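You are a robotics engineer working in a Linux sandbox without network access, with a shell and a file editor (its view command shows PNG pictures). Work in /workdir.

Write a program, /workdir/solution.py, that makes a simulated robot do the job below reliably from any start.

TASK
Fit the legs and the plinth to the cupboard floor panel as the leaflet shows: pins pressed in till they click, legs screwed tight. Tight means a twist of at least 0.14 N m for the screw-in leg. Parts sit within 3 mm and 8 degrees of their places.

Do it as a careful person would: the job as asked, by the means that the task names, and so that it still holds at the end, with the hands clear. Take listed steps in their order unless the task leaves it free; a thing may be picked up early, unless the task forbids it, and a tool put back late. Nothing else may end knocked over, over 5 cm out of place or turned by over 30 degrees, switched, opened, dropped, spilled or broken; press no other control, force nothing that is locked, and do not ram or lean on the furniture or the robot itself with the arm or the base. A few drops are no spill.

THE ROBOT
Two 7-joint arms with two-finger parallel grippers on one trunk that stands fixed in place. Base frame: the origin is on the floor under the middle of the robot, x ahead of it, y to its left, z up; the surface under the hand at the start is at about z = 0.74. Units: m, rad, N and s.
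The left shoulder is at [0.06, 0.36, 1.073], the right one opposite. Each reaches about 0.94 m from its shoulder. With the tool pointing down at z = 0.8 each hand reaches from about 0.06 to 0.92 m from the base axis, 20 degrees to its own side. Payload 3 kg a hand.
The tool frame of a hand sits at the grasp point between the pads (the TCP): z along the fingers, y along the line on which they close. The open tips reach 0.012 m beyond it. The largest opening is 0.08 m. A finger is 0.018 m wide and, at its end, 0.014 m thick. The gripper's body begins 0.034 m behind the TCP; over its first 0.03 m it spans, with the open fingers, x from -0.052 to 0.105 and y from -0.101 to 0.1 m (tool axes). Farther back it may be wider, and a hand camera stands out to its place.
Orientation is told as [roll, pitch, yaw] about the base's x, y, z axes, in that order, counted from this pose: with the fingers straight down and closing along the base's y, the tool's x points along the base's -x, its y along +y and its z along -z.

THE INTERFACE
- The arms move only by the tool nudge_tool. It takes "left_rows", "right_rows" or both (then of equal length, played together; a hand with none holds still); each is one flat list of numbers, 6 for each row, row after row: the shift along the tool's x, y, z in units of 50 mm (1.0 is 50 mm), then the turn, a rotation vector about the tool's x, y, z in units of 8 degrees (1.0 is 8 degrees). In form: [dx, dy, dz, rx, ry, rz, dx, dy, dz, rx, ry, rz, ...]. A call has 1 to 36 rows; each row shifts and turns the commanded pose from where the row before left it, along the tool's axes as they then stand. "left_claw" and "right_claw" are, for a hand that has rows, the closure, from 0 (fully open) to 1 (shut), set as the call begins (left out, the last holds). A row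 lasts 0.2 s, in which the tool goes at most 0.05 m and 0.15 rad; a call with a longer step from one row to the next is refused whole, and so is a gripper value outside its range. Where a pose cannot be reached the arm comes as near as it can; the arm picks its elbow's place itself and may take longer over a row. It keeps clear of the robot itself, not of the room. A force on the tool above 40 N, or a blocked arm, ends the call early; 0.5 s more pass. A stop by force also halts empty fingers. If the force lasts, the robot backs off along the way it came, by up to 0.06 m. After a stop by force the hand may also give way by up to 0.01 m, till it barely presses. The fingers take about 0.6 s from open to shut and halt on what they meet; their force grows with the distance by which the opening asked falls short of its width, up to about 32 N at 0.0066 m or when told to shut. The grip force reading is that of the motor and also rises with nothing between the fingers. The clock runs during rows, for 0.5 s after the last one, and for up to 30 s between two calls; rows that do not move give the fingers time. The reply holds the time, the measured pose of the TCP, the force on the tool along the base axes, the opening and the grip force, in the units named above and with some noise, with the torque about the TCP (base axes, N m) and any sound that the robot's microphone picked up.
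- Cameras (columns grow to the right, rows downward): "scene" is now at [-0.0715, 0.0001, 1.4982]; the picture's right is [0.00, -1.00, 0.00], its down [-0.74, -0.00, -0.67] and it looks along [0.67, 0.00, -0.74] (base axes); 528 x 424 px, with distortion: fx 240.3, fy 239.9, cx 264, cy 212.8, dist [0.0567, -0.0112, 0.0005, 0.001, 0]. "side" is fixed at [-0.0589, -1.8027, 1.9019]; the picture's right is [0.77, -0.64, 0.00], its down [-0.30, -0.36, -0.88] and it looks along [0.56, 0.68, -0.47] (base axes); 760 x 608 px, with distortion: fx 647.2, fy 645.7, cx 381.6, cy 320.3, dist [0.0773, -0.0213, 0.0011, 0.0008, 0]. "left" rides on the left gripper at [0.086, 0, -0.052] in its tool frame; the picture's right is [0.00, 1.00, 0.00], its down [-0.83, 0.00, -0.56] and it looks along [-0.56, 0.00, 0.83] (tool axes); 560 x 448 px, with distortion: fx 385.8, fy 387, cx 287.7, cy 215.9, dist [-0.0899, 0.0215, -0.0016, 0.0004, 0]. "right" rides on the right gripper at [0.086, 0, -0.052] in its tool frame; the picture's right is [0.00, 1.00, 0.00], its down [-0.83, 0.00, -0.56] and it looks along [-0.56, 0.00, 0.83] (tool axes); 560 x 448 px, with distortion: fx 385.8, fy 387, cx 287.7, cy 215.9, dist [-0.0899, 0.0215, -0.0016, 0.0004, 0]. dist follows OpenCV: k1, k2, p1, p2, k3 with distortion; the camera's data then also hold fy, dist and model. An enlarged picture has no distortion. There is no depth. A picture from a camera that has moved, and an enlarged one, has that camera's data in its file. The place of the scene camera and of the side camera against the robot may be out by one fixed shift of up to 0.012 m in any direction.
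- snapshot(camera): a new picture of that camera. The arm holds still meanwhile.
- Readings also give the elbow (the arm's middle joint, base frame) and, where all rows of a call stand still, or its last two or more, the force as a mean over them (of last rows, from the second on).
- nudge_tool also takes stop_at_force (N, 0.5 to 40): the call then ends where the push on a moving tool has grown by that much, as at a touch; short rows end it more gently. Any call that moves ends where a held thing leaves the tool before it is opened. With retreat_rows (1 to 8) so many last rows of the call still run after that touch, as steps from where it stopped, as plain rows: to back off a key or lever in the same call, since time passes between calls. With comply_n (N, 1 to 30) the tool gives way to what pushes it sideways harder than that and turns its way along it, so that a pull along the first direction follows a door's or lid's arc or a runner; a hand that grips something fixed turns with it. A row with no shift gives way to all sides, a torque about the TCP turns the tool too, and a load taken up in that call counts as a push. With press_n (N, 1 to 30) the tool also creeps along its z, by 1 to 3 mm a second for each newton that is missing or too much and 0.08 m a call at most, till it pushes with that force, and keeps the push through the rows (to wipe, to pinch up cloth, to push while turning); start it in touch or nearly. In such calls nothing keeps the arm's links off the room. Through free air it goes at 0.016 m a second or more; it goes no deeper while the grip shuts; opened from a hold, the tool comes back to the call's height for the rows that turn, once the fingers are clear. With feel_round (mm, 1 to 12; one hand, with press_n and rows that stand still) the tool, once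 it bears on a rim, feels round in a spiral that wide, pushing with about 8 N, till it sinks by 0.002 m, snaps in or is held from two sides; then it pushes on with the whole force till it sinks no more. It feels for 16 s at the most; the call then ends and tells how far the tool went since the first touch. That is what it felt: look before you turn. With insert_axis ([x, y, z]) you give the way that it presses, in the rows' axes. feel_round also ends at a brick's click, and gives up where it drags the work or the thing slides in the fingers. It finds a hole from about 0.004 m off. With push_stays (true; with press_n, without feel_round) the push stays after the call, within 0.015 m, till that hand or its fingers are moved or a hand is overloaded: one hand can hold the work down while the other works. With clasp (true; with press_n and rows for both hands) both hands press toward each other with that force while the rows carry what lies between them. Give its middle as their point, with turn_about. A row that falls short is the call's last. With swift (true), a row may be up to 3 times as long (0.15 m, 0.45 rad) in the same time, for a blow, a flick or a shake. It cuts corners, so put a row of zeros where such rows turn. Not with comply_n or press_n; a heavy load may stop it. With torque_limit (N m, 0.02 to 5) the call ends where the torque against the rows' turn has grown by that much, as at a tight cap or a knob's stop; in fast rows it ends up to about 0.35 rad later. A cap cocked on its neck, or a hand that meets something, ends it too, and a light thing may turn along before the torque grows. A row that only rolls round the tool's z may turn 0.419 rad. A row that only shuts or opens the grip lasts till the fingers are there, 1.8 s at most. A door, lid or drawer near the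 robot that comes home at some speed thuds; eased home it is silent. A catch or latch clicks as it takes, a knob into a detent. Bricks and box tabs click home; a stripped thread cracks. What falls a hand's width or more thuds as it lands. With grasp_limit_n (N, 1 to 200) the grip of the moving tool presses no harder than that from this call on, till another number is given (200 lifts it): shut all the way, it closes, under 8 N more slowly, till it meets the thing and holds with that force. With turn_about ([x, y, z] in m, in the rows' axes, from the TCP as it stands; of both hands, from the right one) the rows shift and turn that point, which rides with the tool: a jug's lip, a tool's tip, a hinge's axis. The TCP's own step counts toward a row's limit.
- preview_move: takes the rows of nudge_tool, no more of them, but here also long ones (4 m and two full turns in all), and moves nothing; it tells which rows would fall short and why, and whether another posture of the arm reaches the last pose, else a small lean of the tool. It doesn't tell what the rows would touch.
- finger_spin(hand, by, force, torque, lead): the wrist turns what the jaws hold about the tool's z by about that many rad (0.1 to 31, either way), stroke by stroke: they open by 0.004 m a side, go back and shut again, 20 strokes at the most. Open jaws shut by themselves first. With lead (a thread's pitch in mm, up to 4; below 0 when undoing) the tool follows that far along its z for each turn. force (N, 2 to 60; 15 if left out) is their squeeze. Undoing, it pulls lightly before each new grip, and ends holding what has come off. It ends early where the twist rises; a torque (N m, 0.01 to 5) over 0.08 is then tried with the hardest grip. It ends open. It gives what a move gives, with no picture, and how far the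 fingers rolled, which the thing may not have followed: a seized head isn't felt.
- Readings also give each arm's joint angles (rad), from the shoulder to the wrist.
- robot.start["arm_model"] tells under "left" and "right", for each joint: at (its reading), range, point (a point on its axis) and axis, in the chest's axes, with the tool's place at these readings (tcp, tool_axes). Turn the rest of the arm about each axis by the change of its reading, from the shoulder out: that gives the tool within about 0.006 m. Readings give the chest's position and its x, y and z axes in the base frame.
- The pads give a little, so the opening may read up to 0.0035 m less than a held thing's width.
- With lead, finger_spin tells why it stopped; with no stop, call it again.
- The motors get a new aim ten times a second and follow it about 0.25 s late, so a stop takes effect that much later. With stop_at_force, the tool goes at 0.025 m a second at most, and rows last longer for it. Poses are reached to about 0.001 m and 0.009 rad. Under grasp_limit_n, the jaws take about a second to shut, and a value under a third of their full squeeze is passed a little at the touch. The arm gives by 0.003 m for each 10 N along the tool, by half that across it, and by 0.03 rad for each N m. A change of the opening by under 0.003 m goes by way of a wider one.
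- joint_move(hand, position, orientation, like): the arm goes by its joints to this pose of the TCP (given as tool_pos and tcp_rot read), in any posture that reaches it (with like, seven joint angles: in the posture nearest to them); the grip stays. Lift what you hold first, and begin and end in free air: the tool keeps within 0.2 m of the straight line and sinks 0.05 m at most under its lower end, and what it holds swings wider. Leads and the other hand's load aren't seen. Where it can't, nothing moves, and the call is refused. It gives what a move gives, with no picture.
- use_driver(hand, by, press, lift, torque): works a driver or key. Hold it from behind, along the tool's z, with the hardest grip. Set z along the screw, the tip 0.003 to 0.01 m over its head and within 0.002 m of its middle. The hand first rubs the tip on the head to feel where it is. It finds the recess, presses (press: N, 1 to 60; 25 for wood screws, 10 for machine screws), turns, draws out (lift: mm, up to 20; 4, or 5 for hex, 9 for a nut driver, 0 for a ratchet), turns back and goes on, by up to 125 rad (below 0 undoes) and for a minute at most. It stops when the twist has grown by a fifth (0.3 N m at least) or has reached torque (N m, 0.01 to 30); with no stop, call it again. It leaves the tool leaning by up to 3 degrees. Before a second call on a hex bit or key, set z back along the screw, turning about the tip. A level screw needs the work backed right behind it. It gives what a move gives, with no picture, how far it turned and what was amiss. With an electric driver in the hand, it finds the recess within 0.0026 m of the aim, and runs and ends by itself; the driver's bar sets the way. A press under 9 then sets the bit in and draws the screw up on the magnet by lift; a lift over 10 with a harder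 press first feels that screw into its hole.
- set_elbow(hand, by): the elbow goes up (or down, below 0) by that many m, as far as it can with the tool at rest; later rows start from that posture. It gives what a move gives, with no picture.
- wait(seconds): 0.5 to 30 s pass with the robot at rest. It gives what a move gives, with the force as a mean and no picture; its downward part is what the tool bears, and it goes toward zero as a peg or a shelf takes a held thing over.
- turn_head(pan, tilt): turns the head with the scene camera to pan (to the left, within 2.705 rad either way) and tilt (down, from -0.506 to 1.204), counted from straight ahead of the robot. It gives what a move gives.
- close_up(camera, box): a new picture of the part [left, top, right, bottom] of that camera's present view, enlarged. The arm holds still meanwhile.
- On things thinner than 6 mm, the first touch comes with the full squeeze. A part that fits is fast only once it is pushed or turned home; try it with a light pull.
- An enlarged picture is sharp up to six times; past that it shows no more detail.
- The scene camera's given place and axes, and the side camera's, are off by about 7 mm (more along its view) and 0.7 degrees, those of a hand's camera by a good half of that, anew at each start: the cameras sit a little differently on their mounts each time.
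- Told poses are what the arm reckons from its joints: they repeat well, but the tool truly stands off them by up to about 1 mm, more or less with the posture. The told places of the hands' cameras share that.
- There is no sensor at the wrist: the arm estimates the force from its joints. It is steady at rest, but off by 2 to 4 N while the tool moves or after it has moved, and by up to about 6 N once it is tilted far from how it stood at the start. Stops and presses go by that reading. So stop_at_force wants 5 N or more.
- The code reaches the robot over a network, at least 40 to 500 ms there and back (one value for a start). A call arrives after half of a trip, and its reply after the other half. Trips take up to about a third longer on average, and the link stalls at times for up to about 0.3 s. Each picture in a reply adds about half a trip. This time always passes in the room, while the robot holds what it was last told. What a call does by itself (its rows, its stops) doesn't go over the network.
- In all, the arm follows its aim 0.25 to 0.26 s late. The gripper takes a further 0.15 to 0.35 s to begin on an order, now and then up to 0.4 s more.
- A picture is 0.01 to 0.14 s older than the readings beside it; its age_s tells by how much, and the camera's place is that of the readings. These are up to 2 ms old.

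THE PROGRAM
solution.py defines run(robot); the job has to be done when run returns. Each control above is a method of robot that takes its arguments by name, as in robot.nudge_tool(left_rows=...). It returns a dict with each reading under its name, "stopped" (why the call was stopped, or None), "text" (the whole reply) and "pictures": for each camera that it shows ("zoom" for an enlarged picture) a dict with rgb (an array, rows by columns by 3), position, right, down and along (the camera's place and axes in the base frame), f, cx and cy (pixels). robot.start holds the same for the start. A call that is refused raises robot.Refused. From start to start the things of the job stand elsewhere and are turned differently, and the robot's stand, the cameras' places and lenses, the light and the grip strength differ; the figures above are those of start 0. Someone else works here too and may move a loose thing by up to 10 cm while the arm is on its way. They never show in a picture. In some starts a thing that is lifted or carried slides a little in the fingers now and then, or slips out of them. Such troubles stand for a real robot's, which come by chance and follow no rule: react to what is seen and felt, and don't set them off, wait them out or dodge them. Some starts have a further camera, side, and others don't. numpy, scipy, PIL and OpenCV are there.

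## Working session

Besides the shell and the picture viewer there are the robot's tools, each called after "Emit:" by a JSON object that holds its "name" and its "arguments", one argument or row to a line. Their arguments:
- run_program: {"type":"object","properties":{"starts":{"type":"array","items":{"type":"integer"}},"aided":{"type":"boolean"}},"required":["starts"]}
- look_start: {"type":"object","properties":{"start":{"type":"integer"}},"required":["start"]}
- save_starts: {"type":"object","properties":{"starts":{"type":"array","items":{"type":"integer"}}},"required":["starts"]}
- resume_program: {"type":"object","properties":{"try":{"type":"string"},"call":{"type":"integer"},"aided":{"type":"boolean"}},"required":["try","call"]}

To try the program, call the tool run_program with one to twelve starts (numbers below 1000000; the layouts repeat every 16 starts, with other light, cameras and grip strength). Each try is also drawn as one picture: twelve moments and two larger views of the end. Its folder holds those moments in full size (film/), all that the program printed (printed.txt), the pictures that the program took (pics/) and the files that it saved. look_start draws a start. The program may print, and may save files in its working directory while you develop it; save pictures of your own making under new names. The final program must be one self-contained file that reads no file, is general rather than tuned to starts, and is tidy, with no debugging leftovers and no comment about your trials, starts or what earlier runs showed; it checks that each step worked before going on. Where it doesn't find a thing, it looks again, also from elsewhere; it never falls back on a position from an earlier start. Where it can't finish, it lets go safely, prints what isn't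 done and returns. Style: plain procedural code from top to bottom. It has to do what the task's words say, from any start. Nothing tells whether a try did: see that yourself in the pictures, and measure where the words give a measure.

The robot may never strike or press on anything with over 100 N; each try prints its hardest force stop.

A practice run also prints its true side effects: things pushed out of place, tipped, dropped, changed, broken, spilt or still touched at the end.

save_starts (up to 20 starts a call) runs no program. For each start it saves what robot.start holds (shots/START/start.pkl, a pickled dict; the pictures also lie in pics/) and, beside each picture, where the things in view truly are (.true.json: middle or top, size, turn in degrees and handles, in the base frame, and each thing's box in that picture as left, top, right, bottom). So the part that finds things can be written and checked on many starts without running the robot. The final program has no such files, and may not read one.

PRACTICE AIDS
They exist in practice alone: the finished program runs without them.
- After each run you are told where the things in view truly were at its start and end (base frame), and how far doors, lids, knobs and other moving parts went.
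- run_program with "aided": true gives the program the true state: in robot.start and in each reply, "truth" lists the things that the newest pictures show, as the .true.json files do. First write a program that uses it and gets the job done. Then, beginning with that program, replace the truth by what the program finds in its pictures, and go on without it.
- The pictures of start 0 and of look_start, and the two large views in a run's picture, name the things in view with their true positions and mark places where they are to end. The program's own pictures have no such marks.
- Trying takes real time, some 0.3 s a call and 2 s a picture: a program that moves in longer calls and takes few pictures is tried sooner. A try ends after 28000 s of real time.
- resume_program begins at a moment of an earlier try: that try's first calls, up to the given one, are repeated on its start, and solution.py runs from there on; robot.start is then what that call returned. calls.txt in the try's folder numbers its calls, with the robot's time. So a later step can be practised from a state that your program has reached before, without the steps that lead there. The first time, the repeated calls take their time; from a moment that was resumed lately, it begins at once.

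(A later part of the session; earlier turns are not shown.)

```bash
cd /workdir; cat src/b_shape.py src/c_arm.py src/d_edge.py
```

```text
# ---------------------------------------------------------------- shapes, built of rods and blocks (given in mm)

def rod(radius, z0, z1, x=0.0, y=0.0, top_radius=None):
    r1 = radius if top_radius is None else top_radius
    r = max(radius, r1)
    return Record(round=True, r0=radius * MM, r1=r1 * MM, axis=np.array([x, y]) * MM,
                  lo=np.array([x - r, y - r, z0]) * MM, hi=np.array([x + r, y + r, z1]) * MM)


def block(x0, x1, y0, y1, z0, z1):
    return Record(round=False, lo=np.array([x0, y0, z0]) * MM, hi=np.array([x1, y1, z1]) * MM)


def solid_gap(s, p):
    """How far the points lie outside one rod or block (below 0: inside), never overrated."""
    if not s.round:
        return np.maximum(s.lo - p, p - s.hi).max(axis=-1)
    z = p[..., 2]
    radius = s.r0 + (s.r1 - s.r0) * np.clip((z - s.lo[2]) / (s.hi[2] - s.lo[2]), 0, 1)
    aside = np.hypot(p[..., 0] - s.axis[0], p[..., 1] - s.axis[1]) - radius
    return np.maximum(aside, np.maximum(s.lo[2] - z, z - s.hi[2]))


def shape_gap(shape, p):
    gap = np.min([solid_gap(s, p) for s in shape.solids], axis=0)
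    for c in shape.cuts:
        gap = np.maximum(gap, -solid_gap(c, p))
    return gap


def spread(a, b, spacing):
    n = max(int(round((b - a) / spacing)), 1)
    return a + (np.arange(n) + 0.5) * (b - a) / n


def solid_edges(s, spacing):
    """Points on the edges of one rod or block, and the edges' directions."""
    points, ways = [], []
    if s.round:
        for r, z in ((s.r0, s.lo[2]), (s.r1, s.hi[2])):
            a = spread(0, 2 * np.pi, min(spacing / r, 0.3))
            points.append(np.c_[s.axis[0] + r * np.cos(a), s.axis[1] + r * np.sin(a), 0 * a + z])
            ways.append(np.c_[-np.sin(a), np.cos(a), 0 * a])
    else:
        for k in range(3):
            along = spread(s.lo[k], s.hi[k], spacing)
            for u in (s.lo, s.hi):
                for v in (s.lo, s.hi):
                    p = np.zeros((len(along), 3))
                    p[:, k], p[:, (k + 1) % 3], p[:, (k + 2) % 3] = along, u[(k + 1) % 3], v[(k + 2) % 3]
                    points.append(p)
                    ways.append(np.tile(np.eye(3)[k], (len(along), 1)))
    return np.vstack(points), np.vstack(ways)


def solid_skin(s, spacing):
    """Points all over the surface of one rod or block."""
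    ticks = [np.linspace(a, b, int(np.ceil((b - a) / spacing)) + 1) for a, b in zip(s.lo, s.hi)]
    if s.round:
        rings = [(s.r0 + (s.r1 - s.r0) * (z - s.lo[2]) / (s.hi[2] - s.lo[2]), z) for z in ticks[2]]
        rings += [(r, z) for rim, z in (rings[0], rings[-1]) for r in np.arange(spacing / 3, rim, spacing)]
        circles = [(r, z, spread(0, 2 * np.pi, spacing / r)) for r, z in rings]
        return np.vstack([np.c_[s.axis[0] + r * np.cos(a), s.axis[1] + r * np.sin(a), 0 * a + z]
                          for r, z, a in circles])
    faces = [[t[[0, -1]] if i == k else t for i, t in enumerate(ticks)] for k in range(3)]
    return np.vstack([np.stack(np.meshgrid(*face), -1).reshape(-1, 3) for face in faces])


def make_shape(solids, cuts=(), edge_spacing=2.0, skin_spacing=1.5):
    """A shape with its true edges (creases of the whole body) and a cloud of surface points."""
    through = [Record(**{**vars(c), "lo": c.lo - 0.2 * MM * UP, "hi": c.hi + 0.2 * MM * UP}) for c in cuts]
    shape = Record(solids=list(solids), cuts=through, spacing=edge_spacing * MM)
    every = list(solids) + list(cuts)
    points, ways = (np.vstack(a) for a in zip(*[solid_edges(s, shape.spacing) for s in every]))
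    across = unit(np.cross(ways, [0.37, 0.55, 0.75]))
    a = spread(0, 2 * np.pi, np.pi / 16)[:, None, None]
    ring = points + 0.25 * MM * (np.cos(a) * across + np.sin(a) * np.cross(ways, across))
    filled = (shape_gap(shape, ring) < 0).mean(axis=0)
    crease = (abs(filled - 0.5) > 0.08) & (filled > 0.1) & (filled < 0.9)
    shape.edges, shape.ways, shape.convex = points[crease], ways[crease], filled[crease] < 0.5
    skin = np.vstack([solid_skin(s, skin_spacing * MM) for s in every])
    shape.skin = skin[abs(shape_gap(shape, skin)) < 0.05 * MM]
    shape.lo, shape.hi = shape.skin.min(axis=0), shape.skin.max(axis=0)
    shape.middle = (shape.lo + shape.hi) / 2
    shape.radius = np.linalg.norm(shape.skin - shape.middle, axis=1).max()
    return shape


def ray_span(s, start, way):
    """Where rays enter and leave one rod or block."""
    way = np.where(abs(way) < 1e-9, 1e-9, way)
    a, b = (s.lo - start) / way, (s.hi - start) / way
    enter, leave = np.minimum(a, b).max(axis=1), np.maximum(a, b).min(axis=1)
    if s.round:
        off, flat = start[:, :2] - s.axis, way[:, :2]
        square, mixed = (flat ** 2).sum(axis=1), (off * flat).sum(axis=1)
        root = np.sqrt(np.maximum(mixed ** 2 - square * ((off ** 2).sum(axis=1) - min(s.r0, s.r1) ** 2), 0))
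        enter, leave = np.maximum(enter, (-mixed - root) / square), np.minimum(leave, (root - mixed) / square)
    return enter, leave


def hidden_by(shape, points, eye, least=0.6 * MM):
    """Which points the shape hides from the eye; all in the shape's frame."""
    reach = np.linalg.norm(eye - points, axis=1)
    way = (eye - points) / reach[:, None]
    cuts = [ray_span(c, points, way) for c in shape.cuts]
    hidden = np.zeros(len(points), bool)
    for s in shape.solids:
        enter, leave = ray_span(s, points, way)
        enter = np.maximum(enter, 0)
        through = leave - enter
        for a, b in cuts:
            through -= np.maximum(np.minimum(leave, b) - np.maximum(enter, a), 0)
        hidden |= (through > least) & (leave < reach)
    return hidden


def visible_edges(shape, eye):
    """The creases and the rods' outlines that an eye sees: points and directions, in the shape's frame."""
    points, ways = [shape.edges], [shape.ways]
    for s in shape.solids:
        if s.round and s.hi[2] - s.lo[2] > 3 * MM:
            off, slope = eye[:2] - s.axis, (s.r1 - s.r0) / (s.hi[2] - s.lo[2])
            cosine = (s.r0 + slope * (eye[2] - s.lo[2])) / max(np.hypot(*off), 1e-9)
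            if abs(cosine) < 0.95:
                z = spread(s.lo[2], s.hi[2], shape.spacing / 2)
                r = s.r0 + slope * (z - s.lo[2])
                for a in np.arctan2(off[1], off[0]) + np.array([-1, 1]) * np.arccos(cosine):
                    p = np.c_[s.axis[0] + r * np.cos(a), s.axis[1] + r * np.sin(a), z]
                    p = p[abs(shape_gap(shape, p)) < 0.05 * MM]
                    points.append(p)
                    ways.append(np.tile(unit(np.array([slope * np.cos(a), slope * np.sin(a), 1])), (len(p), 1)))
    points, ways = np.vstack(points), np.vstack(ways)
    seen = ~hidden_by(shape, points, eye) & (abs((unit(eye - points) * ways).sum(axis=1)) < 0.95)
    return points[seen], ways[seen]


# ---------------------------------------------------------------- the arms: reach, paths and calls

DOWNWARD = turn(1, np.pi)


def told_tool(reply, hand):
    axes = Rotation.from_euler("xyz", reply[hand + "_tcp_rot"]).as_matrix() @ DOWNWARD[:3, :3]
    return pose(reply[hand + "_tool_pos"], axes)


def told_camera(picture):
    u, _, vt = np.linalg.svd(np.c_[picture["right"], picture["down"], picture["along"]])
    return pose(picture["position"], u @ vt)


def make_arm(robot, hand):
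    start, model = robot.start, robot.start["arm_model"][hand]
    chest = pose(start["chest position"], np.array(start["chest axes"]).T)
    tool = told_tool(start, hand)
    return Record(robot=robot, hand=hand, tool=tool, aim=tool, joints=np.array(start[hand + "_joint angles"]),
                  opening=start[hand + "_opening"], force=np.zeros(3), held=None, grip=None, width=0, resting=False,
                  lens=inverse(tool) @ told_camera(start["pictures"][hand]), picture=start["pictures"][hand],
                  mount=np.eye(4), bench=np.eye(4), white=np.zeros(3),
                  at=np.array(model["at"]), limits=np.array(model["range"]),
                  points=carry(chest, model["point"]), axes=unit(np.array(model["axis"]) @ chest[:3, :3].T),
                  tool_at=chest @ pose(model["tcp"], np.array(model["tool_axes"]).T))


def forward(arm, joints):
    """For many sets of joint angles: the tool's poses, and each joint's place and axis."""
    n = len(joints)
    R, p = np.tile(np.eye(3), (n, 1, 1)), np.zeros((n, 3))
    places, axes = np.zeros((n, 7, 3)), np.zeros((n, 7, 3))
    for i in range(7):
        places[:, i], axes[:, i] = R @ arm.points[i] + p, R @ arm.axes[i]
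        K = np.cross(np.eye(3), arm.axes[i])
        angle = (joints[:, i] - arm.at[i])[:, None, None]
        R = R @ (np.eye(3) + np.sin(angle) * K + (1 - np.cos(angle)) * (K @ K))
        p = places[:, i] - R @ arm.points[i]
    tools = np.tile(np.eye(4), (n, 1, 1))
    tools[:, :3, :3], tools[:, :3, 3] = R @ arm.tool_at[:3, :3], R @ arm.tool_at[:3, 3] + p
    return tools, places, axes


def lean_and_yaw(tools):
    """Split orientations into a yaw of the downward tool and the lean (a rotation vector) that follows it."""
    z = tools[..., :3, 2]
    lean = unit(np.cross(-UP, z)) * np.arccos(np.clip(-z[..., 2:], -1, 1))
    x = Rotation.from_rotvec(-lean).apply(np.array(tools[..., :3, 0]))
    return lean, np.arctan2(-x[..., 1], -x[..., 0])


def bearing(arm, tools):
    """The direction from the shoulder to the wrist."""
    wrist = tools[..., :3, 3] - 0.2 * tools[..., :3, 2] - arm.points[0]
    return np.arctan2(wrist[..., 1], wrist[..., 0])


def solve_joints(arm, tools):
    """Joint angles (elbow up, wrist not flipped) for many tool poses, and how easy each is: below 0 it is too hard."""
    low, high = arm.limits.T
    swing = bearing(arm, tools) - bearing(arm, arm.tool_at)
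    roll = lean_and_yaw(tools)[1] - lean_and_yaw(arm.tool_at)[1] - swing
    joints = np.tile(arm.at, (len(tools), 1))
    joints[:, 0] += np.sign(arm.axes[0, 2]) * swing
    middle = (low[6] + high[6]) / 2
    joints[:, 6] = middle + wrapped(joints[:, 6] + np.sign(arm.axes[6, 2]) * roll - middle)
    give = np.array([1, 1, 0.25, 1, 1, 1, 1])
    for _ in range(22):
        now, places, axes = forward(arm, joints)
        error = np.c_[tools[:, :3, 3] - now[:, :3, 3],
                      0.3 * Rotation.from_matrix(tools[:, :3, :3] @ now[:, :3, :3].transpose(0, 2, 1)).as_rotvec()]
        J = np.concatenate([np.cross(axes, now[:, None, :3, 3] - places), 0.3 * axes], axis=2) * give[:, None]
        change = give * (J @ np.linalg.solve(J.transpose(0, 2, 1) @ J + 2e-4 * np.eye(6), error[..., None]))[..., 0]
        joints = joints + change / np.maximum(abs(change).max(axis=1, keepdims=True) / 0.4, 1)
        joints[:, 3] = np.clip(joints[:, 3], 0.55, high[3] + 0.2)
    ease = np.minimum(joints - low, high - joints).min(axis=1) - 0.12
    ease = np.min([ease, joints[:, 3] - 0.72, joints[:, 5]], axis=0)
    return joints, np.where(np.linalg.norm(error, axis=1) < 1 * MM, ease, -1.0)


def reach_path(arm, stops, step=0.045):
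    """Tool poses from the present aim through the stops, resting at each and rolling as the wrist's range allows."""
    tools = np.array([arm.aim] + list(stops))
    leans, yaws = lean_and_yaw(tools)
    rolls = np.r_[arm.joints[6], solve_joints(arm, tools[1:])[0][:, 6]] * np.sign(arm.axes[6, 2])
    path = []
    for i in range(len(stops)):
        yaw = wrapped(yaws[i + 1] - yaws[i])
        if abs(yaw) > 0.5:
            expected = rolls[i + 1] - rolls[i] + bearing(arm, tools[i + 1]) - bearing(arm, tools[i])
            yaw = expected + wrapped(yaw - expected)
        shift, lean = tools[i + 1, :3, 3] - tools[i, :3, 3], leans[i + 1] - leans[i]
        count = int(max(np.linalg.norm(shift) / step, (abs(yaw) + np.linalg.norm(lean)) / 0.14)) + 1
        for s in np.arange(1, count + 1) / count:
            path.append(step_pose(np.r_[tools[i, :3, 3] + s * shift, leans[i] + s * lean])
                        @ turn(2, yaws[i] + s * yaw) @ DOWNWARD)
        if i + 1 < len(stops) and count > 1:
            path.append(path[-1])
    return path


def as_rows(start, path):
    steps = [pose_step(inverse(a) @ b) for a, b in zip([start] + path, path)]
    return [float(x) for d in steps for x in np.r_[d[:3] / 0.05, d[3:] / (8 * DEG)]]


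def note_tool(arm, tool):
    arm.tool = tool
    if arm.held:
        arm.held.pose = inverse(arm.bench) @ tool @ arm.grip


def take_readings(arm, reply):
    note_tool(arm, told_tool(reply, arm.hand))
    arm.joints, arm.force = np.array(reply[arm.hand + "_joint angles"]), np.array(reply[arm.hand + "_wrist_force"])
    arm.opening = reply[arm.hand + "_opening"]
    return reply


def pose_gap(a, b):
    """The distance and the angle between two poses."""
    d = pose_step(inverse(a) @ b)
    return np.linalg.norm(d[:3]), np.linalg.norm(d[3:])


def follow(arm, path, claw=None, **options):
    """Send the tool along a path (told base frame) and keep track of the pose that the robot is left aiming at."""
    if claw is not None:
        options[arm.hand + "_claw"] = float(np.clip(claw, 0, 1))
    for k in range(0, len(path), 36):
        part = path[k:k + 36]
        reply = take_readings(arm, arm.robot.nudge_tool(**{arm.hand + "_rows": as_rows(arm.aim, part)}, **options))
        if "now the measured one" in reply["text"] or "out of reach" in reply["text"]:
            arm.aim = arm.tool
        elif reply["stopped"]:
            way = unit(part[-1][:3, 3] - arm.aim[:3, 3])
            nearest = min([arm.aim] + part, key=lambda T: pose_gap(T, arm.tool)[0])
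            arm.aim = shifted(nearest, way * (way @ (arm.tool[:3, 3] - nearest[:3, 3])))
        else:
            arm.aim = part[-1]
            continue
        break
    return reply


# ---------------------------------------------------------------- fitting a shape to the edges in pictures

def to_pixels(view, q):
    """Pixels of points that are given in the camera's frame."""
    return view.f * q[..., :2] / np.maximum(q[..., 2:], 0.01) + view.centre


def project(view, points):
    return to_pixels(view, carry(inverse(view.camera), points))


def in_frame(view, uv, border=2):
    rows, columns = view.rgb.shape[:2]
    return (uv[..., 0] > border) & (uv[..., 0] < columns - 1 - border) & \
           (uv[..., 1] > border) & (uv[..., 1] < rows - 1 - border)


def sample(image, uv):
    uv = uv.astype(np.float32)
    return cv2.remap(image, uv[..., 0], uv[..., 1], cv2.INTER_LINEAR, borderMode=cv2.BORDER_REPLICATE)


def match_edges(shape, T, view, reach, screens):
    """For each edge point that the view should show, the three best steps in colour across the edge."""
    seen_as = inverse(view.camera) @ T
    points, ways = visible_edges(shape, inverse(seen_as)[:3, 3])
    keep = in_frame(view, to_pixels(view, carry(seen_as, points)), 4)
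    for screen, at in list(screens) + [(view.fingers, view.tool)]:
        local = inverse(at)
        keep &= ~hidden_by(screen, carry(local @ T, points), carry(local, view.camera[:3, 3]))
    if keep.sum() < 6:
        return None
    points, ways = points[keep], ways[keep]
    q = carry(seen_as, points)
    uv = to_pixels(view, q)
    along = unit(to_pixels(view, carry(seen_as, points + 0.1 * MM * ways)) - uv)
    normal = np.c_[-along[:, 1], along[:, 0]]
    pixel = float(np.median(q[:, 2])) / view.f
    pitch = max(reach / pixel / 14, 0.7)
    count = max(int(reach / pixel / pitch), 3) + 2
    offsets = np.arange(-count, count + 1) * pitch
    line = uv[:, None] + offsets[None, :, None] * normal[:, None]
    breadth = min(0.6 * MM / pixel, 4.0)
    profile = np.mean([sample(view.tones, line + k * breadth * along[:, None]) for k in (-1, -0.5, 0, 0.5, 1)], axis=0)
    change = np.linalg.norm(profile[:, 2:] - profile[:, :-2], axis=2) + 1e-3
    contrast = change / (profile[:, 1:-1].mean(axis=2) + 25)
    before, here, after = change[:, :-2], change[:, 1:-1], change[:, 2:]
    peaks = np.where((here >= before) & (here > after), contrast[:, 1:-1], 0)
    best = np.argsort(-peaks, axis=1)[:, :3]
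    a, b, c, height = (np.take_along_axis(m, best, axis=1) for m in (before, here, after, peaks))
    where = offsets[2:-2][best] + pitch * np.clip(0.5 * (a - c) / np.minimum(a - 2 * b + c, -1e-9), -0.5, 0.5)
    floor = min(2.5 * np.percentile(contrast, 30) + 0.01, 0.09)
    strength = np.clip(height / floor - 0.8, 0, None)
    return Record(view=view, points=points, normal=normal, pixel=pixel, strength=strength / (1 + strength),
                  target=(uv * normal).sum(axis=1)[:, None] + where)


def edge_terms(match, T, width):
    """Weights, misfits (pixels) and their slopes for a step of the thing and for a step of the camera."""
    view = match.view
    seen_as = inverse(view.camera) @ T
    q = carry(seen_as, match.points)
    misfit = (to_pixels(view, q) * match.normal).sum(axis=1)[:, None] - match.target
    scale = max(width / match.pixel, 0.7)
    belief = match.strength * np.exp(-0.5 * (misfit / scale) ** 2)
    total = belief.sum(axis=1)
    weight = total / (total + 0.15) * match.strength.max(axis=1) / (1 + (0.15 * MM / match.pixel) ** 2)
    slope = view.f / q[:, 2:] * np.c_[match.normal, -(match.normal * q[:, :2]).sum(axis=1) / q[:, 2]]
    own = slope @ seen_as[:3, :3]
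    return Record(weight=weight, misfit=(belief * misfit).sum(axis=1) / (total + 1e-12), support=belief.max(axis=1),
                  by_thing=np.c_[own, np.cross(match.points, own)], by_camera=-np.c_[slope, np.cross(q, slope)])


def firmness(T, frame, spreads):
    """How firmly a pose is known, given its spread (mm, degrees) along and about the axes of some frame."""
    seen = inverse(frame) @ T
    R = seen[:3, :3]
    mixing = np.block([[R, np.cross(seen[:3, 3], R.T).T], [0 * R, R]]) / (np.repeat([MM, DEG], 3) * spreads)[:, None]
    return 4 * mixing.T @ mixing


def fit_pose(shape, T, views, reaches, screens, stiffness=np.zeros((6, 6))):
    """Move the pose till the shape's edges lie on those in the views. Gives the pose and the share of edges met.

    reaches: how far (mm) each round looks for edges. screens: shapes that may stand in front.
    stiffness: how firmly the given pose is known already.
    """
    given, matches = T, []
    damping = np.diag(1 / np.r_[[10 * MM] * 3, [0.3] * 3] ** 2)
    for reach in reaches:
        matches = [m for m in (match_edges(shape, T, v, reach * MM, screens) for v in views) if m]
        if not matches:
            return T, 0.0
        for width in (0.6, 0.45, 0.3):
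            normal, right = stiffness + damping, stiffness @ pose_step(inverse(given) @ T)
            for t in (edge_terms(m, T, width * reach * MM) for m in matches):
                normal += t.by_thing.T * t.weight @ t.by_thing
                right += t.by_thing.T * t.weight @ t.misfit
            T = T @ step_pose(-np.linalg.solve(normal, right))
    support = np.concatenate([edge_terms(m, T, 0.4 * MM).support for m in matches])
    return T, float(np.minimum(support / 0.5, 1).mean())
```

```bash
cd /workdir; cat src/e_parts.py src/f_view.py src/g_find.py
```

```text
# ---------------------------------------------------------------- the parts, the bench and the hand
# The bench frame lies on the panel's top, in the middle of its holes: x away from the robot, y to its left.

def orientations(steepest, step, yaws):
    """Rotations that lean the z axis by up to that much in all directions, each with so many turns about it."""
    rings = [(lean, spread(0, 2 * np.pi, step * DEG / max(np.sin(lean), 0.01)))
             for lean in np.arange(0, steepest + 1, step) * DEG]
    return np.array([(turn(2, way) @ turn(1, lean) @ turn(2, yaw - way))[:3, :3] for lean, ways in rings
                     for way in ways for yaw in np.arange(yaws) * 2 * np.pi / yaws])


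def make_kind(name, count, solids, cuts, spacing, fittings=(), **facts):
    """A kind of part. core: a ball inside it (x, y, z, radius in mm). turns: how it may lie."""
    kind, body = make_shape(solids + list(fittings), cuts, spacing, spacing), make_shape(solids, cuts, spacing, 10)
    corners = body.edges[ConvexHull(body.edges).vertices].astype(np.float32)
    vars(kind).update(facts, name=name, count=count, body=body, corners=corners[::len(corners) // 100 + 1])
    return kind


SOCKET = make_kind(
    "socket", 4, [rod(27.8, 0, 4.3), rod(19, 4.3, 32), rod(19, 32, 33, top_radius=18), rod(7, -12, 0),
                  block(20, 46.6, -10.8, 10.8, 0, 4.3), block(17, 25.6, -4.5, 4.5, 1, 15.4)],
    [rod(13.5, 8, 33), rod(4.5, 0, 4.3, 37)], 2.0,
    colour="dark", core=(0, 0, 16, 14), rests=(8, 36), cell=4 * MM, turns=orientations(180, 36, 9), round=False,
    entry=12 * MM, thread=0, push=14)
PIN = make_kind(
    "pin", 4, [rod(7, 0, 11.5), rod(3.85, -15.1, 0), rod(2.95, -16, -15.1, top_radius=3.85)], [], 1.0,
    colour="orange", core=(0, 0, 5.8, 3), rests=(-10, 28), cell=2.5 * MM, turns=orientations(180, 22.5, 1), round=True,
    entry=16 * MM, thread=0, push=26)
CLIP = make_kind(
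    "clip", 2, [rod(23.7, 0, 13.2), block(-46, -21, -8.9, 8.9, 0, 13.2)],
    [rod(19.65, 0, 13.2), rod(4.25, 0, 13.2, -38), block(15, 30, -5.1, 5.1, 0, 13.2)], 2.0,
    colour="grey", core=(-27, 0, 6.6, 3), rests=(0, 20), cell=3 * MM, turns=orientations(25, 25, 16), round=False,
    entry=28.5 * MM, thread=0, push=8)
LEG = make_kind(
    "leg", 4, [rod(27.3, 56, 64.5), rod(27.3, 64.5, 66.5, top_radius=25.8), rod(15.9, 2, 56), rod(17.3, 0, 2),
               rod(10.5, -21.5, 0)], [rod(19.3, 66, 66.5)], 2.5,
    colour="dark", core=(0, 0, 35, 13), rests=(4, 62), cell=4 * MM, turns=orientations(180, 18, 1), round=True,
    entry=21.5 * MM, thread=12.6 * MM, push=6)
PLINTH = make_kind(
    "plinth", 1, [block(-16, 0, -147.2, 147.2, 0, 98)], [], 4.0,
    [s for y in (105, -105) for s in (block(0, 2, y - 12, y + 12, 22, 52), block(0, 17.5, y - 7, y + 7, 22, 33),
                                      rod(3.2, 10.5, 22, 11.7, y))],
    colour="oak", core=(-8, 0, 60, 5), rests=(45, 70), cell=6 * MM, turns=orientations(0, 15, 72), round=False,
    entry=7.2 * MM, thread=0, push=14)

SOCKET_HOLES = [(x, y) for x in (61.5, -61.5) for y in (105, -105)]
PIN_HOLES = [(x, y) for x in (24.5, -24.5) for y in (105, -105)]
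PANEL = make_shape([block(-136.5, 103.5, -150, 150, -18, 0)],
                   [rod(7.5, -18, 0, *at) for at in SOCKET_HOLES] + [rod(3.9, -18, 0, *at) for at in PIN_HOLES],
                   edge_spacing=6, skin_spacing=20)

# What is fixed round the panel: the three racks, the clamps and the blocks that steady the plinth.
TABLE = -18 * MM
SOCKET_RACK = block(-166.5, 38.5, 183, 340, -18, -2)
JIG = Record(cuts=[], solids=PANEL.solids + [
    SOCKET_RACK, block(-166.5, -6.5, -335, -190, -18, 8),
    block(23.5, 123.5, -290, -190, -18, -2), block(-9.5, 10.5, 141, 162, -18, 4), block(-9.5, 10.5, -162, -141, -18, 4),
    block(225, 420, -420, -151, -18, -12)
] + [block(x, x + 11, y - 12, y + 12, -18, -6) for x in (126, 157) for y in (60, -60)])
RACK_HOLES = [rod(r, -18, 8, x, y) for r, xs, ys in ((8.3, (-126.5, -18.5), (218, 305)), (13, (-131.5, -41.5), (-218, -305)),
                                                     (4.5, (48.5, 98.5), (-215, -265))) for x in xs for y in ys]
WORK_AREA = block(-212, 290, -440, 372, -18, 125)
CLUTTER = block(-168, 125, -570, -388, -18, 12)
OVERHANGS = [block(40, 480, 445, 600, -18, 272), block(272, 420, -490, -100, -18, 243)]


def finger_blocks(opening):
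    """Both fingers in the tool's frame."""
    o = opening / 2 / MM
    return [block(-x, x, *sorted((side * (o + inner), side * (o + outer))), z0, z1) for side in (1, -1)
            for x, inner, outer, z0, z1 in ((9, 0, 14, -7, 12), (10, 4, 20, -16, -7), (10.5, 8, 26, -36, -16))]


HAND_BODY = [block(-24, 24, -104, 104, -60, -33), block(-33, 33, -104, 104, -100, -60),
             block(-54, 0, -25, 25, -100, -42), block(58, 107, -21, 21, -85, -33), block(28, 97, -12, 12, -125, -68)]
WRIST = [rod(50, -130, -85), rod(72, -260, -130)]
BODY_CLOUD = np.vstack([make_shape(HAND_BODY, skin_spacing=10).skin, make_shape(WRIST, skin_spacing=17).skin])
FINGER_CLOUD = make_shape(finger_blocks(0)[:3], skin_spacing=4.7).skin

# The forearm's underside: balls, placed from the wrist toward the elbow and toward the arm's inner side.
FOREARM = np.array([(0, -5), (0, 40), (0, 80), (70, 0), (70, 75), (150, 0), (150, 60), (230, 0)]) * MM
BALL = 58 * MM * np.array([(turn(2, way) @ turn(1, lean))[:3, 2] for lean, count in ((2.85, 4), (2.35, 10), (1.7, 12))
                           for way in spread(0, 2 * np.pi, 2 * np.pi / count)])


def finger_cloud(opening):
    finger = FINGER_CLOUD + [0, opening / 2, 0]
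    return np.vstack([finger, finger * [1, -1, 1]])


def hand_cloud(opening):
    return np.vstack([finger_cloud(opening), BODY_CLOUD])


def hand_shape(opening):
    return Record(solids=finger_blocks(opening) + HAND_BODY + WRIST, cuts=[], middle=np.zeros(3), radius=0.25)


# ---------------------------------------------------------------- pictures, the panel and the cameras' true places

def make_view(arm, picture):
    view = Record(arm=arm, rgb=picture["rgb"], f=picture["f"], centre=np.array([picture["cx"], picture["cy"]]),
                  tones=cv2.GaussianBlur(picture["rgb"].astype(np.float32), (0, 0), 0.8), told=told_camera(picture),
                  fingers=Record(solids=finger_blocks(arm.opening), cuts=[]))
    place_view(view)
    return view


def place_view(view):
    """Set the poses of the view's camera and hand in the bench frame."""
    told = inverse(view.arm.bench) @ view.told
    view.camera, view.tool = told @ view.arm.mount, told @ inverse(view.arm.lens)


def white_mask(view):
    """The bright colourless surfaces of a picture."""
    least = view.tones.min(axis=2)
    shade = view.tones / np.median(view.tones[least >= np.percentile(least, 80)], axis=0)
    least, most = shade.min(axis=2), shade.max(axis=2)
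    pale = cv2.GaussianBlur(np.clip(least - 1.5 * (most - least), 0, None), (0, 0), 1)
    mask = (pale > 0.5 * np.percentile(pale, 92)).astype(np.float32)
    return cv2.morphologyEx(mask, cv2.MORPH_OPEN, np.ones((7, 7)))


def locate_panel(view, height):
    """The panel's rough pose in a view from above, and how well it fits (1 at best)."""
    cell = 3 * MM
    ticks = np.arange(-110, 111) * cell
    plain = np.stack(np.meshgrid(ticks, ticks, [0.0], indexing="ij"), -1)[:, :, 0]
    corner = np.r_[view.camera[:2, 3], height]
    uv = project(view, plain + corner)
    seen = np.where(in_frame(view, uv), 2 * sample(white_mask(view), uv) - 1, 0).astype(np.float32)
    patch = plain[35:-35, 35:-35]
    best = (0, None)
    for yaw in np.arange(-40, 41, 2) * DEG:
        flat = carry(turn(2, -yaw), patch)[..., :2]
        gap = np.maximum(PANEL.lo[:2] - flat, flat - PANEL.hi[:2]).max(axis=-1)
        pattern = np.where(gap < 0, 1.0, -1.0) * (gap < 18 * MM) * np.where(gap > -18 * MM, 1, 0.2)
        score = cv2.filter2D(seen, -1, pattern / abs(pattern).sum(), borderType=cv2.BORDER_CONSTANT)
        at = np.unravel_index(score.argmax(), score.shape)
        if score[at] > best[0]:
            best = (float(score[at]), pose(plain[at] + corner) @ turn(2, yaw))
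    return best[::-1]


def calibrate(arm, views):
    """Fit the panel's pose and the camera's place on its mount to views of the panel. Gives the share of edges met."""
    outline, face = make_shape(PANEL.solids, edge_spacing=4, skin_spacing=20), Record(**vars(PANEL))
    for shape in (outline, face):
        shape.edges, shape.ways = (a[shape.edges[:, 2] > -0.1 * MM] for a in (shape.edges, shape.ways))
    masks = [Record(**{**vars(v), "tones": cv2.blur(np.dstack([200 * white_mask(v)] * 3), (3, 3))}) for v in views]
    stiffness = np.r_[np.zeros(6), 4 / np.array([4 * MM] * 3 + [0.008] * 3) ** 2]
    for reach in (30, 20, 14, 10, 7, 5, 3, 2, 1.5, 1.5):
        shape, shown = (outline, masks) if reach > 2 else (face, views)
        matches = [m for m in (match_edges(shape, np.eye(4), v, reach * MM, []) for v in shown) if m]
        for width in (0.6, 0.45, 0.3):
            normal, right = np.diag(stiffness + 100.0), stiffness * np.r_[np.zeros(6), pose_step(arm.mount)]
            terms = [edge_terms(m, np.eye(4), width * reach * MM) for m in matches]
            for t in terms:
                slopes = np.c_[t.by_thing, t.by_camera]
                normal += slopes.T * t.weight @ slopes
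                right += slopes.T * t.weight @ t.misfit
            change = -np.linalg.solve(normal, right)
            arm.bench, arm.mount = arm.bench @ step_pose(change[:6]), arm.mount @ step_pose(change[6:])
            for v in views + masks:
                place_view(v)
    spots = np.stack(np.meshgrid(np.linspace(-0.12, 0.09, 15), np.linspace(-0.13, 0.13, 15), 0.0), -1).reshape(1, -1, 3)
    arm.white = np.median(np.vstack([sample(v.tones, project(v, spots))[in_frame(v, project(v, spots))]
                                     for v in views]), axis=0)
    return float(np.minimum(np.concatenate([t.support for t in terms]) / 0.5, 1).mean()) if matches else 0.0


# ---------------------------------------------------------------- finding parts by their colour and outline

WINDOW = 96
COMPASS = np.array([[np.cos(a), np.sin(a)] for a in spread(0, 2 * np.pi, np.pi / 10)], np.float32)


def colour_mask(tones, colour):
    """Where a picture, scaled so that the panel's white is 1, has that colour."""
    value = tones.mean(axis=2)
    r, g, b = (tones / (value[..., None] + 0.04)).transpose(2, 0, 1)
    plain = (g - (r + b) / 2 < 0.08) & (r - b < 0.16 + 0.6 * np.maximum(0.5 - value, 0)) | (value < 0.09)
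    mask = {"dark": plain & (value < 0.55), "grey": plain & (value < 0.8), "orange": r - g > 0.47,
            "oak": (r - g > 0.1) & (r - b > 0.25) & (g - b < 1.43 * (r - g)),
            "green": (g - (r + b) / 2 > 0.08) & (r - g < -0.05)}[colour]
    return cv2.medianBlur(mask.astype(np.uint8), 3)


def window_mask(view, grid, colour):
    """The colour's mask at a grid of pixels; against the white panel, a part is told from its shadow anew."""
    tones = sample(view.tones, grid) / view.arm.white
    mask, value = colour_mask(tones, colour), tones.mean(axis=2)
    panel = ranges([(Record(solids=PANEL.solids, cuts=[]), np.eye(4))], view, grid[1::3, 1::3])
    panel = cv2.resize(panel, mask.shape[::-1], interpolation=cv2.INTER_NEAREST) < 9
    if colour == "dark" and panel.mean() > 0.2:
        shade = np.clip(200 * np.sqrt(value), 0, 255).astype(np.uint8)
        mask[panel & (shade > max(cv2.threshold(shade[panel], 0, 1, cv2.THRESH_OTSU)[0], 105))] = 0
    if colour == "grey" and panel.mean() > 0.1:
        warmth = cv2.blur((tones[..., 0] - tones[..., 2]) / (value + 0.04), (3, 3))
        mask[panel & (warmth > np.median(warmth[panel]) - 0.035) & (value > 0.3)] = 0
    return mask


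def pixel_grid(columns, rows):
    return np.stack(np.meshgrid(np.arange(columns), np.arange(rows)), -1)


def signed_gap(mask):
    """Each pixel's distance from the mask's border; below 0 inside."""
    gap = cv2.distanceTransform(1 - mask, cv2.DIST_L2, 3) - cv2.distanceTransform(mask, cv2.DIST_L2, 3)
    return np.clip(gap - 0.5 * np.sign(gap), -200, 200)


def ranges(scene, view, uv):
    """How deep in the view the rays through these pixels first meet one of the shapes."""
    rays = np.c_[(uv.reshape(-1, 2) - view.centre) / view.f, np.ones(uv.size // 2)]
    depth = np.full(len(rays), 9.0)
    for shape, T in scene:
        eye = inverse(T) @ view.camera
        start, ways = eye[None, :3, 3], rays @ eye[:3, :3].T
        cuts = [ray_span(c, start, ways) for c in shape.cuts]
        for s in shape.solids:
            enter, leave = ray_span(s, start, ways)
            through = leave - enter - sum(np.maximum(np.minimum(leave, b) - np.maximum(enter, a), 0) for a, b in cuts)
            depth = np.where((through > 0.2 * MM) & (enter > 0), np.minimum(depth, enter), depth)
    return depth.reshape(uv.shape[:-1])


def centre_of(thing):
    return carry(thing.pose, thing.kind.middle)


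def screens_near(things, place, reach):
    return [(t.kind, t.pose) for t in things if np.linalg.norm(centre_of(t) - place) < t.kind.radius + reach + 0.05]


def windows_on(place, span, colour, views, things, count=6):
    """Cut-outs round a place from the views that show it best, with the colour's border and what is in the way."""
    windows, screens = [], screens_near(things, place, span)
    for view in views:
        q = carry(inverse(view.camera), place)
        if q[2] < 0.02 or not in_frame(view, to_pixels(view, q), -0.5 * span * view.f / q[2]):
            continue
        pitch = 2 * span * view.f / q[2] / WINDOW
        corner = to_pixels(view, q) - pitch * WINDOW / 2
        grid = corner + pitch * pixel_grid(WINDOW, WINDOW)
        coarse = grid[1::3, 1::3]
        blind = ~in_frame(view, coarse) | (ranges(screens + [(view.fingers, view.tool)], view, coarse) < 9)
        depth = np.where(ndimage.binary_dilation(blind), 0, ranges([(JIG, np.eye(4))], view, coarse))
        gap = cv2.GaussianBlur(signed_gap(window_mask(view, grid, colour)), (0, 0), 0.7)
        maps = np.dstack([gap, *np.gradient(gap)[::-1], np.kron(depth, np.ones((3, 3)))]).astype(np.float32)
        windows.append(Record(view=view, f=view.f / pitch, centre=(view.centre - corner) / pitch, maps=maps, grid=coarse,
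                              worth=(depth[8:-8, 8:-8] > q[2]).mean() / np.sqrt(max(pitch, 1) / pitch)))
    return sorted((w for w in windows if w.worth > 0.03), key=lambda w: -w.worth)[:count]


def outline_terms(kind, poses, windows):
    """For many poses: how far the outermost points lie off the colour's border, which of them show, and the slopes."""
    gaps, shown, slopes = [], [], []
    for w in windows:
        seen_as = (inverse(w.view.camera) @ poses).astype(np.float32)
        q = kind.corners @ seen_as[:, :3, :3].transpose(0, 2, 1) + seen_as[:, None, :3, 3]
        q[..., 2] = np.maximum(q[..., 2], 0.03)
        outermost = (COMPASS @ (q[..., :2] / q[..., 2:]).transpose(0, 2, 1)).argmax(axis=2)
        q = np.take_along_axis(q, outermost[..., None], axis=1)
        found = sample(w.maps, to_pixels(w, q))
        normal = unit(found[..., 1:3] + 0.2 * COMPASS)
        slope = w.f / q[..., 2:] * np.dstack([normal, -(normal * q[..., :2]).sum(axis=2) / q[..., 2]])
        own = slope @ seen_as[:, :3, :3]
        gaps.append(found[..., 0])
        shown.append(q[..., 2] < found[..., 3] + 3 * MM)
        slopes.append(np.dstack([own, np.cross(kind.corners[outermost] - kind.middle, own)]))
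    return np.hstack(gaps), np.hstack(shown), np.hstack(slopes)


def outline_match(gaps, shown, width=1.5):
    """The share of the outline that lies on the colour's border; what is hidden counts a little against it."""
    met = (shown * np.exp(-0.5 * (gaps / width) ** 2)).sum(axis=1) - (shown & (gaps > 3 * width)).sum(axis=1)
    return met / (shown.sum(axis=1) + 0.3 * (~shown).sum(axis=1) + 3)


def buried(kind, poses, rock):
    """What it costs poses that they reach into something solid."""
    return 0.3 * np.clip(sunk(rock, poses, kind.skin[::len(kind.skin) // 100]) / (5 * MM) - 0.6, 0, 1)


def fit_outlines(kind, poses, windows, rock):
    """Move many rough poses till their outlines lie on the colour's border; gives the best unlike ones."""
    damping = np.diag(1 / np.r_[[0.12 * kind.radius] * 3, [0.14] * 3] ** 2)
    for width in (10, 8, 7, 6, 5, 4, 4, 3, 3, 2.5, 2, 2, 2, 1.5, 1.5):
        gaps, shown, slopes = outline_terms(kind, poses, windows)
        keep = np.argsort(buried(kind, poses, rock) - outline_match(gaps, shown, width))
        keep = keep[:max(int(len(poses) * (0.75 if width < 7 else 1)), 24)]
        poses, gaps, shown, slopes = poses[keep], gaps[keep], shown[keep], slopes[keep]
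        weight = shown / (1 + (gaps / width) ** 2) ** np.where(gaps > 0, 0.7, 2) / width ** 2
        weighted = slopes.transpose(0, 2, 1) * weight[:, None]
        step = -np.linalg.solve(weighted.astype(float) @ slopes + damping, weighted @ gaps[..., None])[..., 0]
        middles = (poses[:, :3, :3] @ (kind.middle + step[:, :3])[..., None])[..., 0] + poses[:, :3, 3]
        poses[:, :3, :3] = poses[:, :3, :3] @ Rotation.from_rotvec(step[:, 3:]).as_matrix()
        poses[:, :3, 3] = middles - poses[:, :3, :3] @ kind.middle
    match = outline_match(*outline_terms(kind, poses, windows)[:2]) - buried(kind, poses, rock)
    best = []
    for i in np.argsort(-match):
        if match[i] > max(match.max() - 0.12, 0.25) and all(mismatch(kind, poses[i], T)[1] > 20 * DEG for T in best):
            best.append(poses[i])
    return best[:3]


def mismatch(kind, A, B):
    """The distance and the angle between two poses of a part, leaving out a round part's turn about its axis."""
    return np.linalg.norm(A[:3, 3] - B[:3, 3]), angle_between(A[:3, 2], B[:3, 2]) if kind.round else pose_gap(A, B)[1]


def likeness(kind, T, windows):
    """By how much the part's colour fills its outline more than the rim round it, and how much of it is shown."""
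    inside, around, whole = [], [], 0
    for w in windows:
        own, gap, depth = ranges([(kind.body, T)], w.view, w.grid), w.maps[1::3, 1::3, 0], w.maps[1::3, 1::3, 3]
        covered = own < 9
        rim = ndimage.binary_dilation(covered, iterations=2) & ~covered
        inside.append(gap[covered & (own < depth + 2 * MM)] < 1)
        around.append(gap[rim & (depth > 0)] < -1)
        whole += covered.sum()
    inside, around = np.concatenate(inside), np.concatenate(around)
    return inside.sum() / (len(inside) + 1) - 1.5 * around.sum() / (len(around) + 1), len(inside) / (whole + 1)


def lug_darkness(T, views):
    """From -1 to 1: how dark the views are where the plinth's lugs would show."""
    votes = [0.0]
    for view in views:
        lugs = np.array([[10, y, 33] for y in (105, -105)]) * MM
        uv = project(view, carry(T, lugs))
        nearest = ranges([(PLINTH.body, T), (view.fingers, view.tool)], view, uv)
        shown = in_frame(view, uv) & (nearest > carry(inverse(view.camera) @ T, lugs)[:, 2])
        patches = sample(view.tones, np.tile(uv, (3, 1, 1)).repeat(3, axis=1)) / view.arm.white
        votes += list(2.0 * colour_mask(patches, "dark")[1, 1::3][shown] - 1)
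    return np.mean(votes)


def sighting(kind, T, windows, things, rock):
    """A part as the windows show it near that pose: fitted to the edges, with a grade (1 at best)."""
    screens = screens_near(things, carry(T, kind.middle), kind.radius) + [(JIG, np.eye(4))]
    T, edges = fit_pose(kind, T, [w.view for w in windows], (2.5, 1.5, 1, 0.7), screens)
    outline = float(outline_match(*outline_terms(kind, T[None], windows)[:2])[0])
    alike, shown = likeness(kind, T, windows)
    grade = 0.3 * outline + 0.3 * edges + 0.4 * alike * min(shown / 0.2, 1) - buried(kind, T[None], rock)[0]
    grade += 0.03 * (T[2, 2] > 0.995) + (0.1 * lug_darkness(T, [w.view for w in windows]) if kind is PLINTH else 0)
    return Record(kind=kind, pose=T, grade=grade, fitted=False, moves=0)


def best_sighting(kind, cores, views, things, rock, hints=()):
    """The best of all poses that have the part's core at one of these places, and of the hinted ones."""
    pick, core, best = np.random.default_rng(0), np.array(kind.core[:3]) * MM, []
    for _ in range(3):
        middle = np.mean(cores, axis=0)
        windows = windows_on(middle, max(1.6 * kind.radius, 40 * MM), kind.colour, views, things)
        if not windows:
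            break
        if kind is PLINTH and len(cores) > 2:
            along = np.linalg.svd(cores[:, :2] - middle[:2], full_matrices=False)[2][0]
            hints = [pose(middle) @ turn(2, np.arctan2(along[0], -along[1])) @ pose(-core)]
        starts = [[pose(pick.choice(cores) - R @ core, R) for R in kind.turns], hints,
                  [pose(middle - R @ core, R) for R in kind.turns if R[2, 2] > 0.99]]
        poses = [T for some in starts if len(some) for T in fit_outlines(kind, np.array(some), windows, rock)]
        poses += [shifted(upright(T), carry(T, core) - carry(upright(T), core)) for T in poses if 0.5 < T[2, 2] < 0.998]
        if kind is PLINTH:
            poses += [T @ pose([-16 * MM, 0, 0]) @ turn(2, np.pi) for T in poses]
        poses = [T for k, T in enumerate(poses)
                 if not any(np.all(np.less(mismatch(kind, T, S), (1 * MM, 0.04))) for S in poses[:k])] + list(hints)
        before = best
        best = sorted((sighting(kind, T, windows, things, rock) for T in poses), key=lambda t: -t.grade)[:1]
        if not best or not 0.3 < best[0].grade < (1 if kind is PLINTH else 0.75) or (before and best[0].grade < before[0].grade + 0.02):
            break
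        cores, hints = [carry(best[0].pose, core)], [best[0].pose]
    return best


def core_places(kinds, views, things, floor, area):
    """Places in the area where all views allow a ball of the kinds' colour as big as a core; the likeliest first."""
    cell, colour, ball = kinds[0].cell, kinds[0].colour, kinds[0].core[3] * MM
    ticks = [np.arange(a, b, cell, dtype=np.float32) for a, b in zip(area.lo, area.hi)]
    points = np.stack(np.meshgrid(*ticks, indexing="ij"), -1).reshape(-1, 3)
    above = points[:, 2] - floor.take(cells(points))
    alive = np.flatnonzero((above > kinds[0].rests[0] * MM) & (above < kinds[0].rests[1] * MM))
    doubt, votes = np.full(len(points), 9.0), np.full(len(points), 0.3)
    doubt[alive] = 0.25
    for view in views:
        mask = window_mask(view, pixel_grid(*view.rgb.shape[1::-1]), colour)
        gap = signed_gap(cv2.morphologyEx(mask, cv2.MORPH_CLOSE, np.ones((5, 5))))
        coarse = np.stack(np.meshgrid(*[np.arange(2, n + 4, 4) for n in gap.shape[::-1]]), -1)
        solid = np.minimum(ndimage.minimum_filter(ranges([(view.fingers, view.tool)], view, coarse), 5),
                           ranges([(JIG, np.eye(4))] + [(t.kind, t.pose) for t in things], view, coarse))
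        q = carry(inverse(view.camera).astype(np.float32), points[alive])
        uv = to_pixels(view, q)
        inside = in_frame(view, uv)
        (u, v), depth = (uv[inside] + 0.5).astype(int).T, q[inside, 2]
        clear = depth < solid[v // 4, u // 4]
        shown = alive[inside][clear]
        doubt[shown] += np.clip((gap[v, u] * depth / view.f + ball) / (1.5 * cell), 0, 1)[clear]
        votes[shown] += 1
        alive = alive[doubt[alive] < 3]
    doubt = np.where(doubt < 3, doubt / votes, 1).reshape([len(t) for t in ticks])
    crowded = ndimage.uniform_filter((doubt < 0.3) * 1.0, int(3 * kinds[0].radius / cell))
    rank = (ndimage.uniform_filter(doubt, 3) + 3 * crowded).ravel()
    chosen = np.flatnonzero(doubt < 0.3)
    return points[chosen[np.argsort(rank[chosen])]].astype(float)


def find_parts(world, kinds, views, area=WORK_AREA):
    """Parts of these kinds (all of one colour) that the views show in the area and that are not known yet."""
    things, found = world.things, []
    wanted = {k.name: k.count - sum(t.kind is k for t in things) for k in kinds}
    floor = np.minimum(heights_with(world, things), np.where(world.ground > 10 * MM, -1, 35 * MM))
    places = core_places(kinds, views, things, floor, area)
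    for t in things:
        places = places[shape_gap(t.kind.body, carry(inverse(t.pose), places)) > 2 * MM]
    support, rock = widened(floor, 12 * MM), bedrock(things)
    for _ in range(30):
        if not len(places) or all(sum(t.kind is k and t.grade > 0.6 for t in found) >= wanted[k.name] for k in kinds):
            break
        spent = np.linalg.norm(places - places[0], axis=1) < 0.6 * kinds[0].radius
        cores = places[spent]
        for _ in range(4 if kinds[0] is PLINTH else 0):
            cores = places[np.linalg.norm(places - cores.mean(axis=0), axis=1) < PLINTH.radius]
        seen = [t for k in kinds for t in best_sighting(k, cores, views, things + found, rock)]
        best = max((t for t in seen if sunk(support, t.pose[None], t.kind.corners)[0] > -8 * MM),
                   key=lambda t: t.grade, default=None)
        if best and best.grade > (0.6 if best.kind is PLINTH else 0.45):
            found.append(best)
            spent |= shape_gap(best.kind, carry(inverse(best.pose), places)) < 12 * MM
        places = places[~spent]
    found.sort(key=lambda t: -t.grade)
    return found
```

```bash
cd /workdir; awk 'length > 120 {print FILENAME": "FNR": "length}' src/*.py | tr '\n' ';'; echo; awk 'length > 120' src/*.py | wc -l; awk 'length > 125' src/*.py | wc -l; cat dev/ed.py; cat dev/ov.sh
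```

```text
src/a_head.py: 76: 122;src/e_parts.py: 61: 125;src/g_find.py: 81: 121;src/g_find.py: 202: 136;src/h_room.py: 15: 121;src/h_room.py: 27: 122;src/i_move.py: 80: 125;src/i_move.py: 107: 124;src/i_move.py: 116: 123;src/i_move.py: 175: 121;src/i_move.py: 178: 126;src/j_survey.py: 21: 128;src/j_survey.py: 23: 122;src/k_plan.py: 69: 121;src/k_plan.py: 81: 121;src/k_plan.py: 134: 125;src/k_plan.py: 169: 133;src/k_plan.py: 178: 122;src/k_plan.py: 203: 126;src/k_plan.py: 205: 124;src/k_plan.py: 252: 122;src/k_plan.py: 253: 122;src/k_plan.py: 285: 122;src/k_plan.py: 290: 126;src/k_plan.py: 301: 127;src/l_hand.py: 195: 124;src/l_hand.py: 257: 125;src/l_hand.py: 275: 130;
28
8
def sub(f,a,b,n=1):
    f='/workdir/'+f;s=open(f).read();assert a in s,(f,a);assert n!=1 or s.count(a)==1,('many',f,a);open(f,'w').write(s.replace(a,b))
#!/bin/sh
# ov.sh run : short overview, only what is out of the ordinary
for d in /workdir/runs/$1*; do echo "== $(basename $d)"; python - $d/log.txt <<'P'
import sys,re
out=[];call=0
for l in open(sys.argv[1]):
    l=l.rstrip()
    m=re.match(r'    #(\d+)',l)
    if m:
        call=m.group(1)
        if re.search('thud|crack|left the|no longer|leant|out of reach|passed its limit',l): out.append('[%s %s]'%(call,l.split('|')[-1][-60:]))
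        if 'feel_round' in l: out.append('feel')
        continue
    if l.startswith('ROUTE none'): out.append('NOROUTE')
    elif l.startswith('ROUTE'): out.append('%s:%s%s%s'%(call,l.split()[1][:3],'H'*('HAND' in l),'P'*('PARK' in l)))
    elif l.startswith('INSERT None'): out.append('miss')
    elif l.startswith('SETBACK'): out.append('<%s %s>'%(call,l[8:70]))
    elif l.startswith('STOCK') and 'False' in l: out.append('STOCK-False')
    elif l.startswith(('END','CRASH')): out.append(l)
    elif l.startswith('UNWIND'): out.append('unwind')
    elif l.startswith('SEATED False'): out.append(l)
print(' '.join(out))
P
done
```

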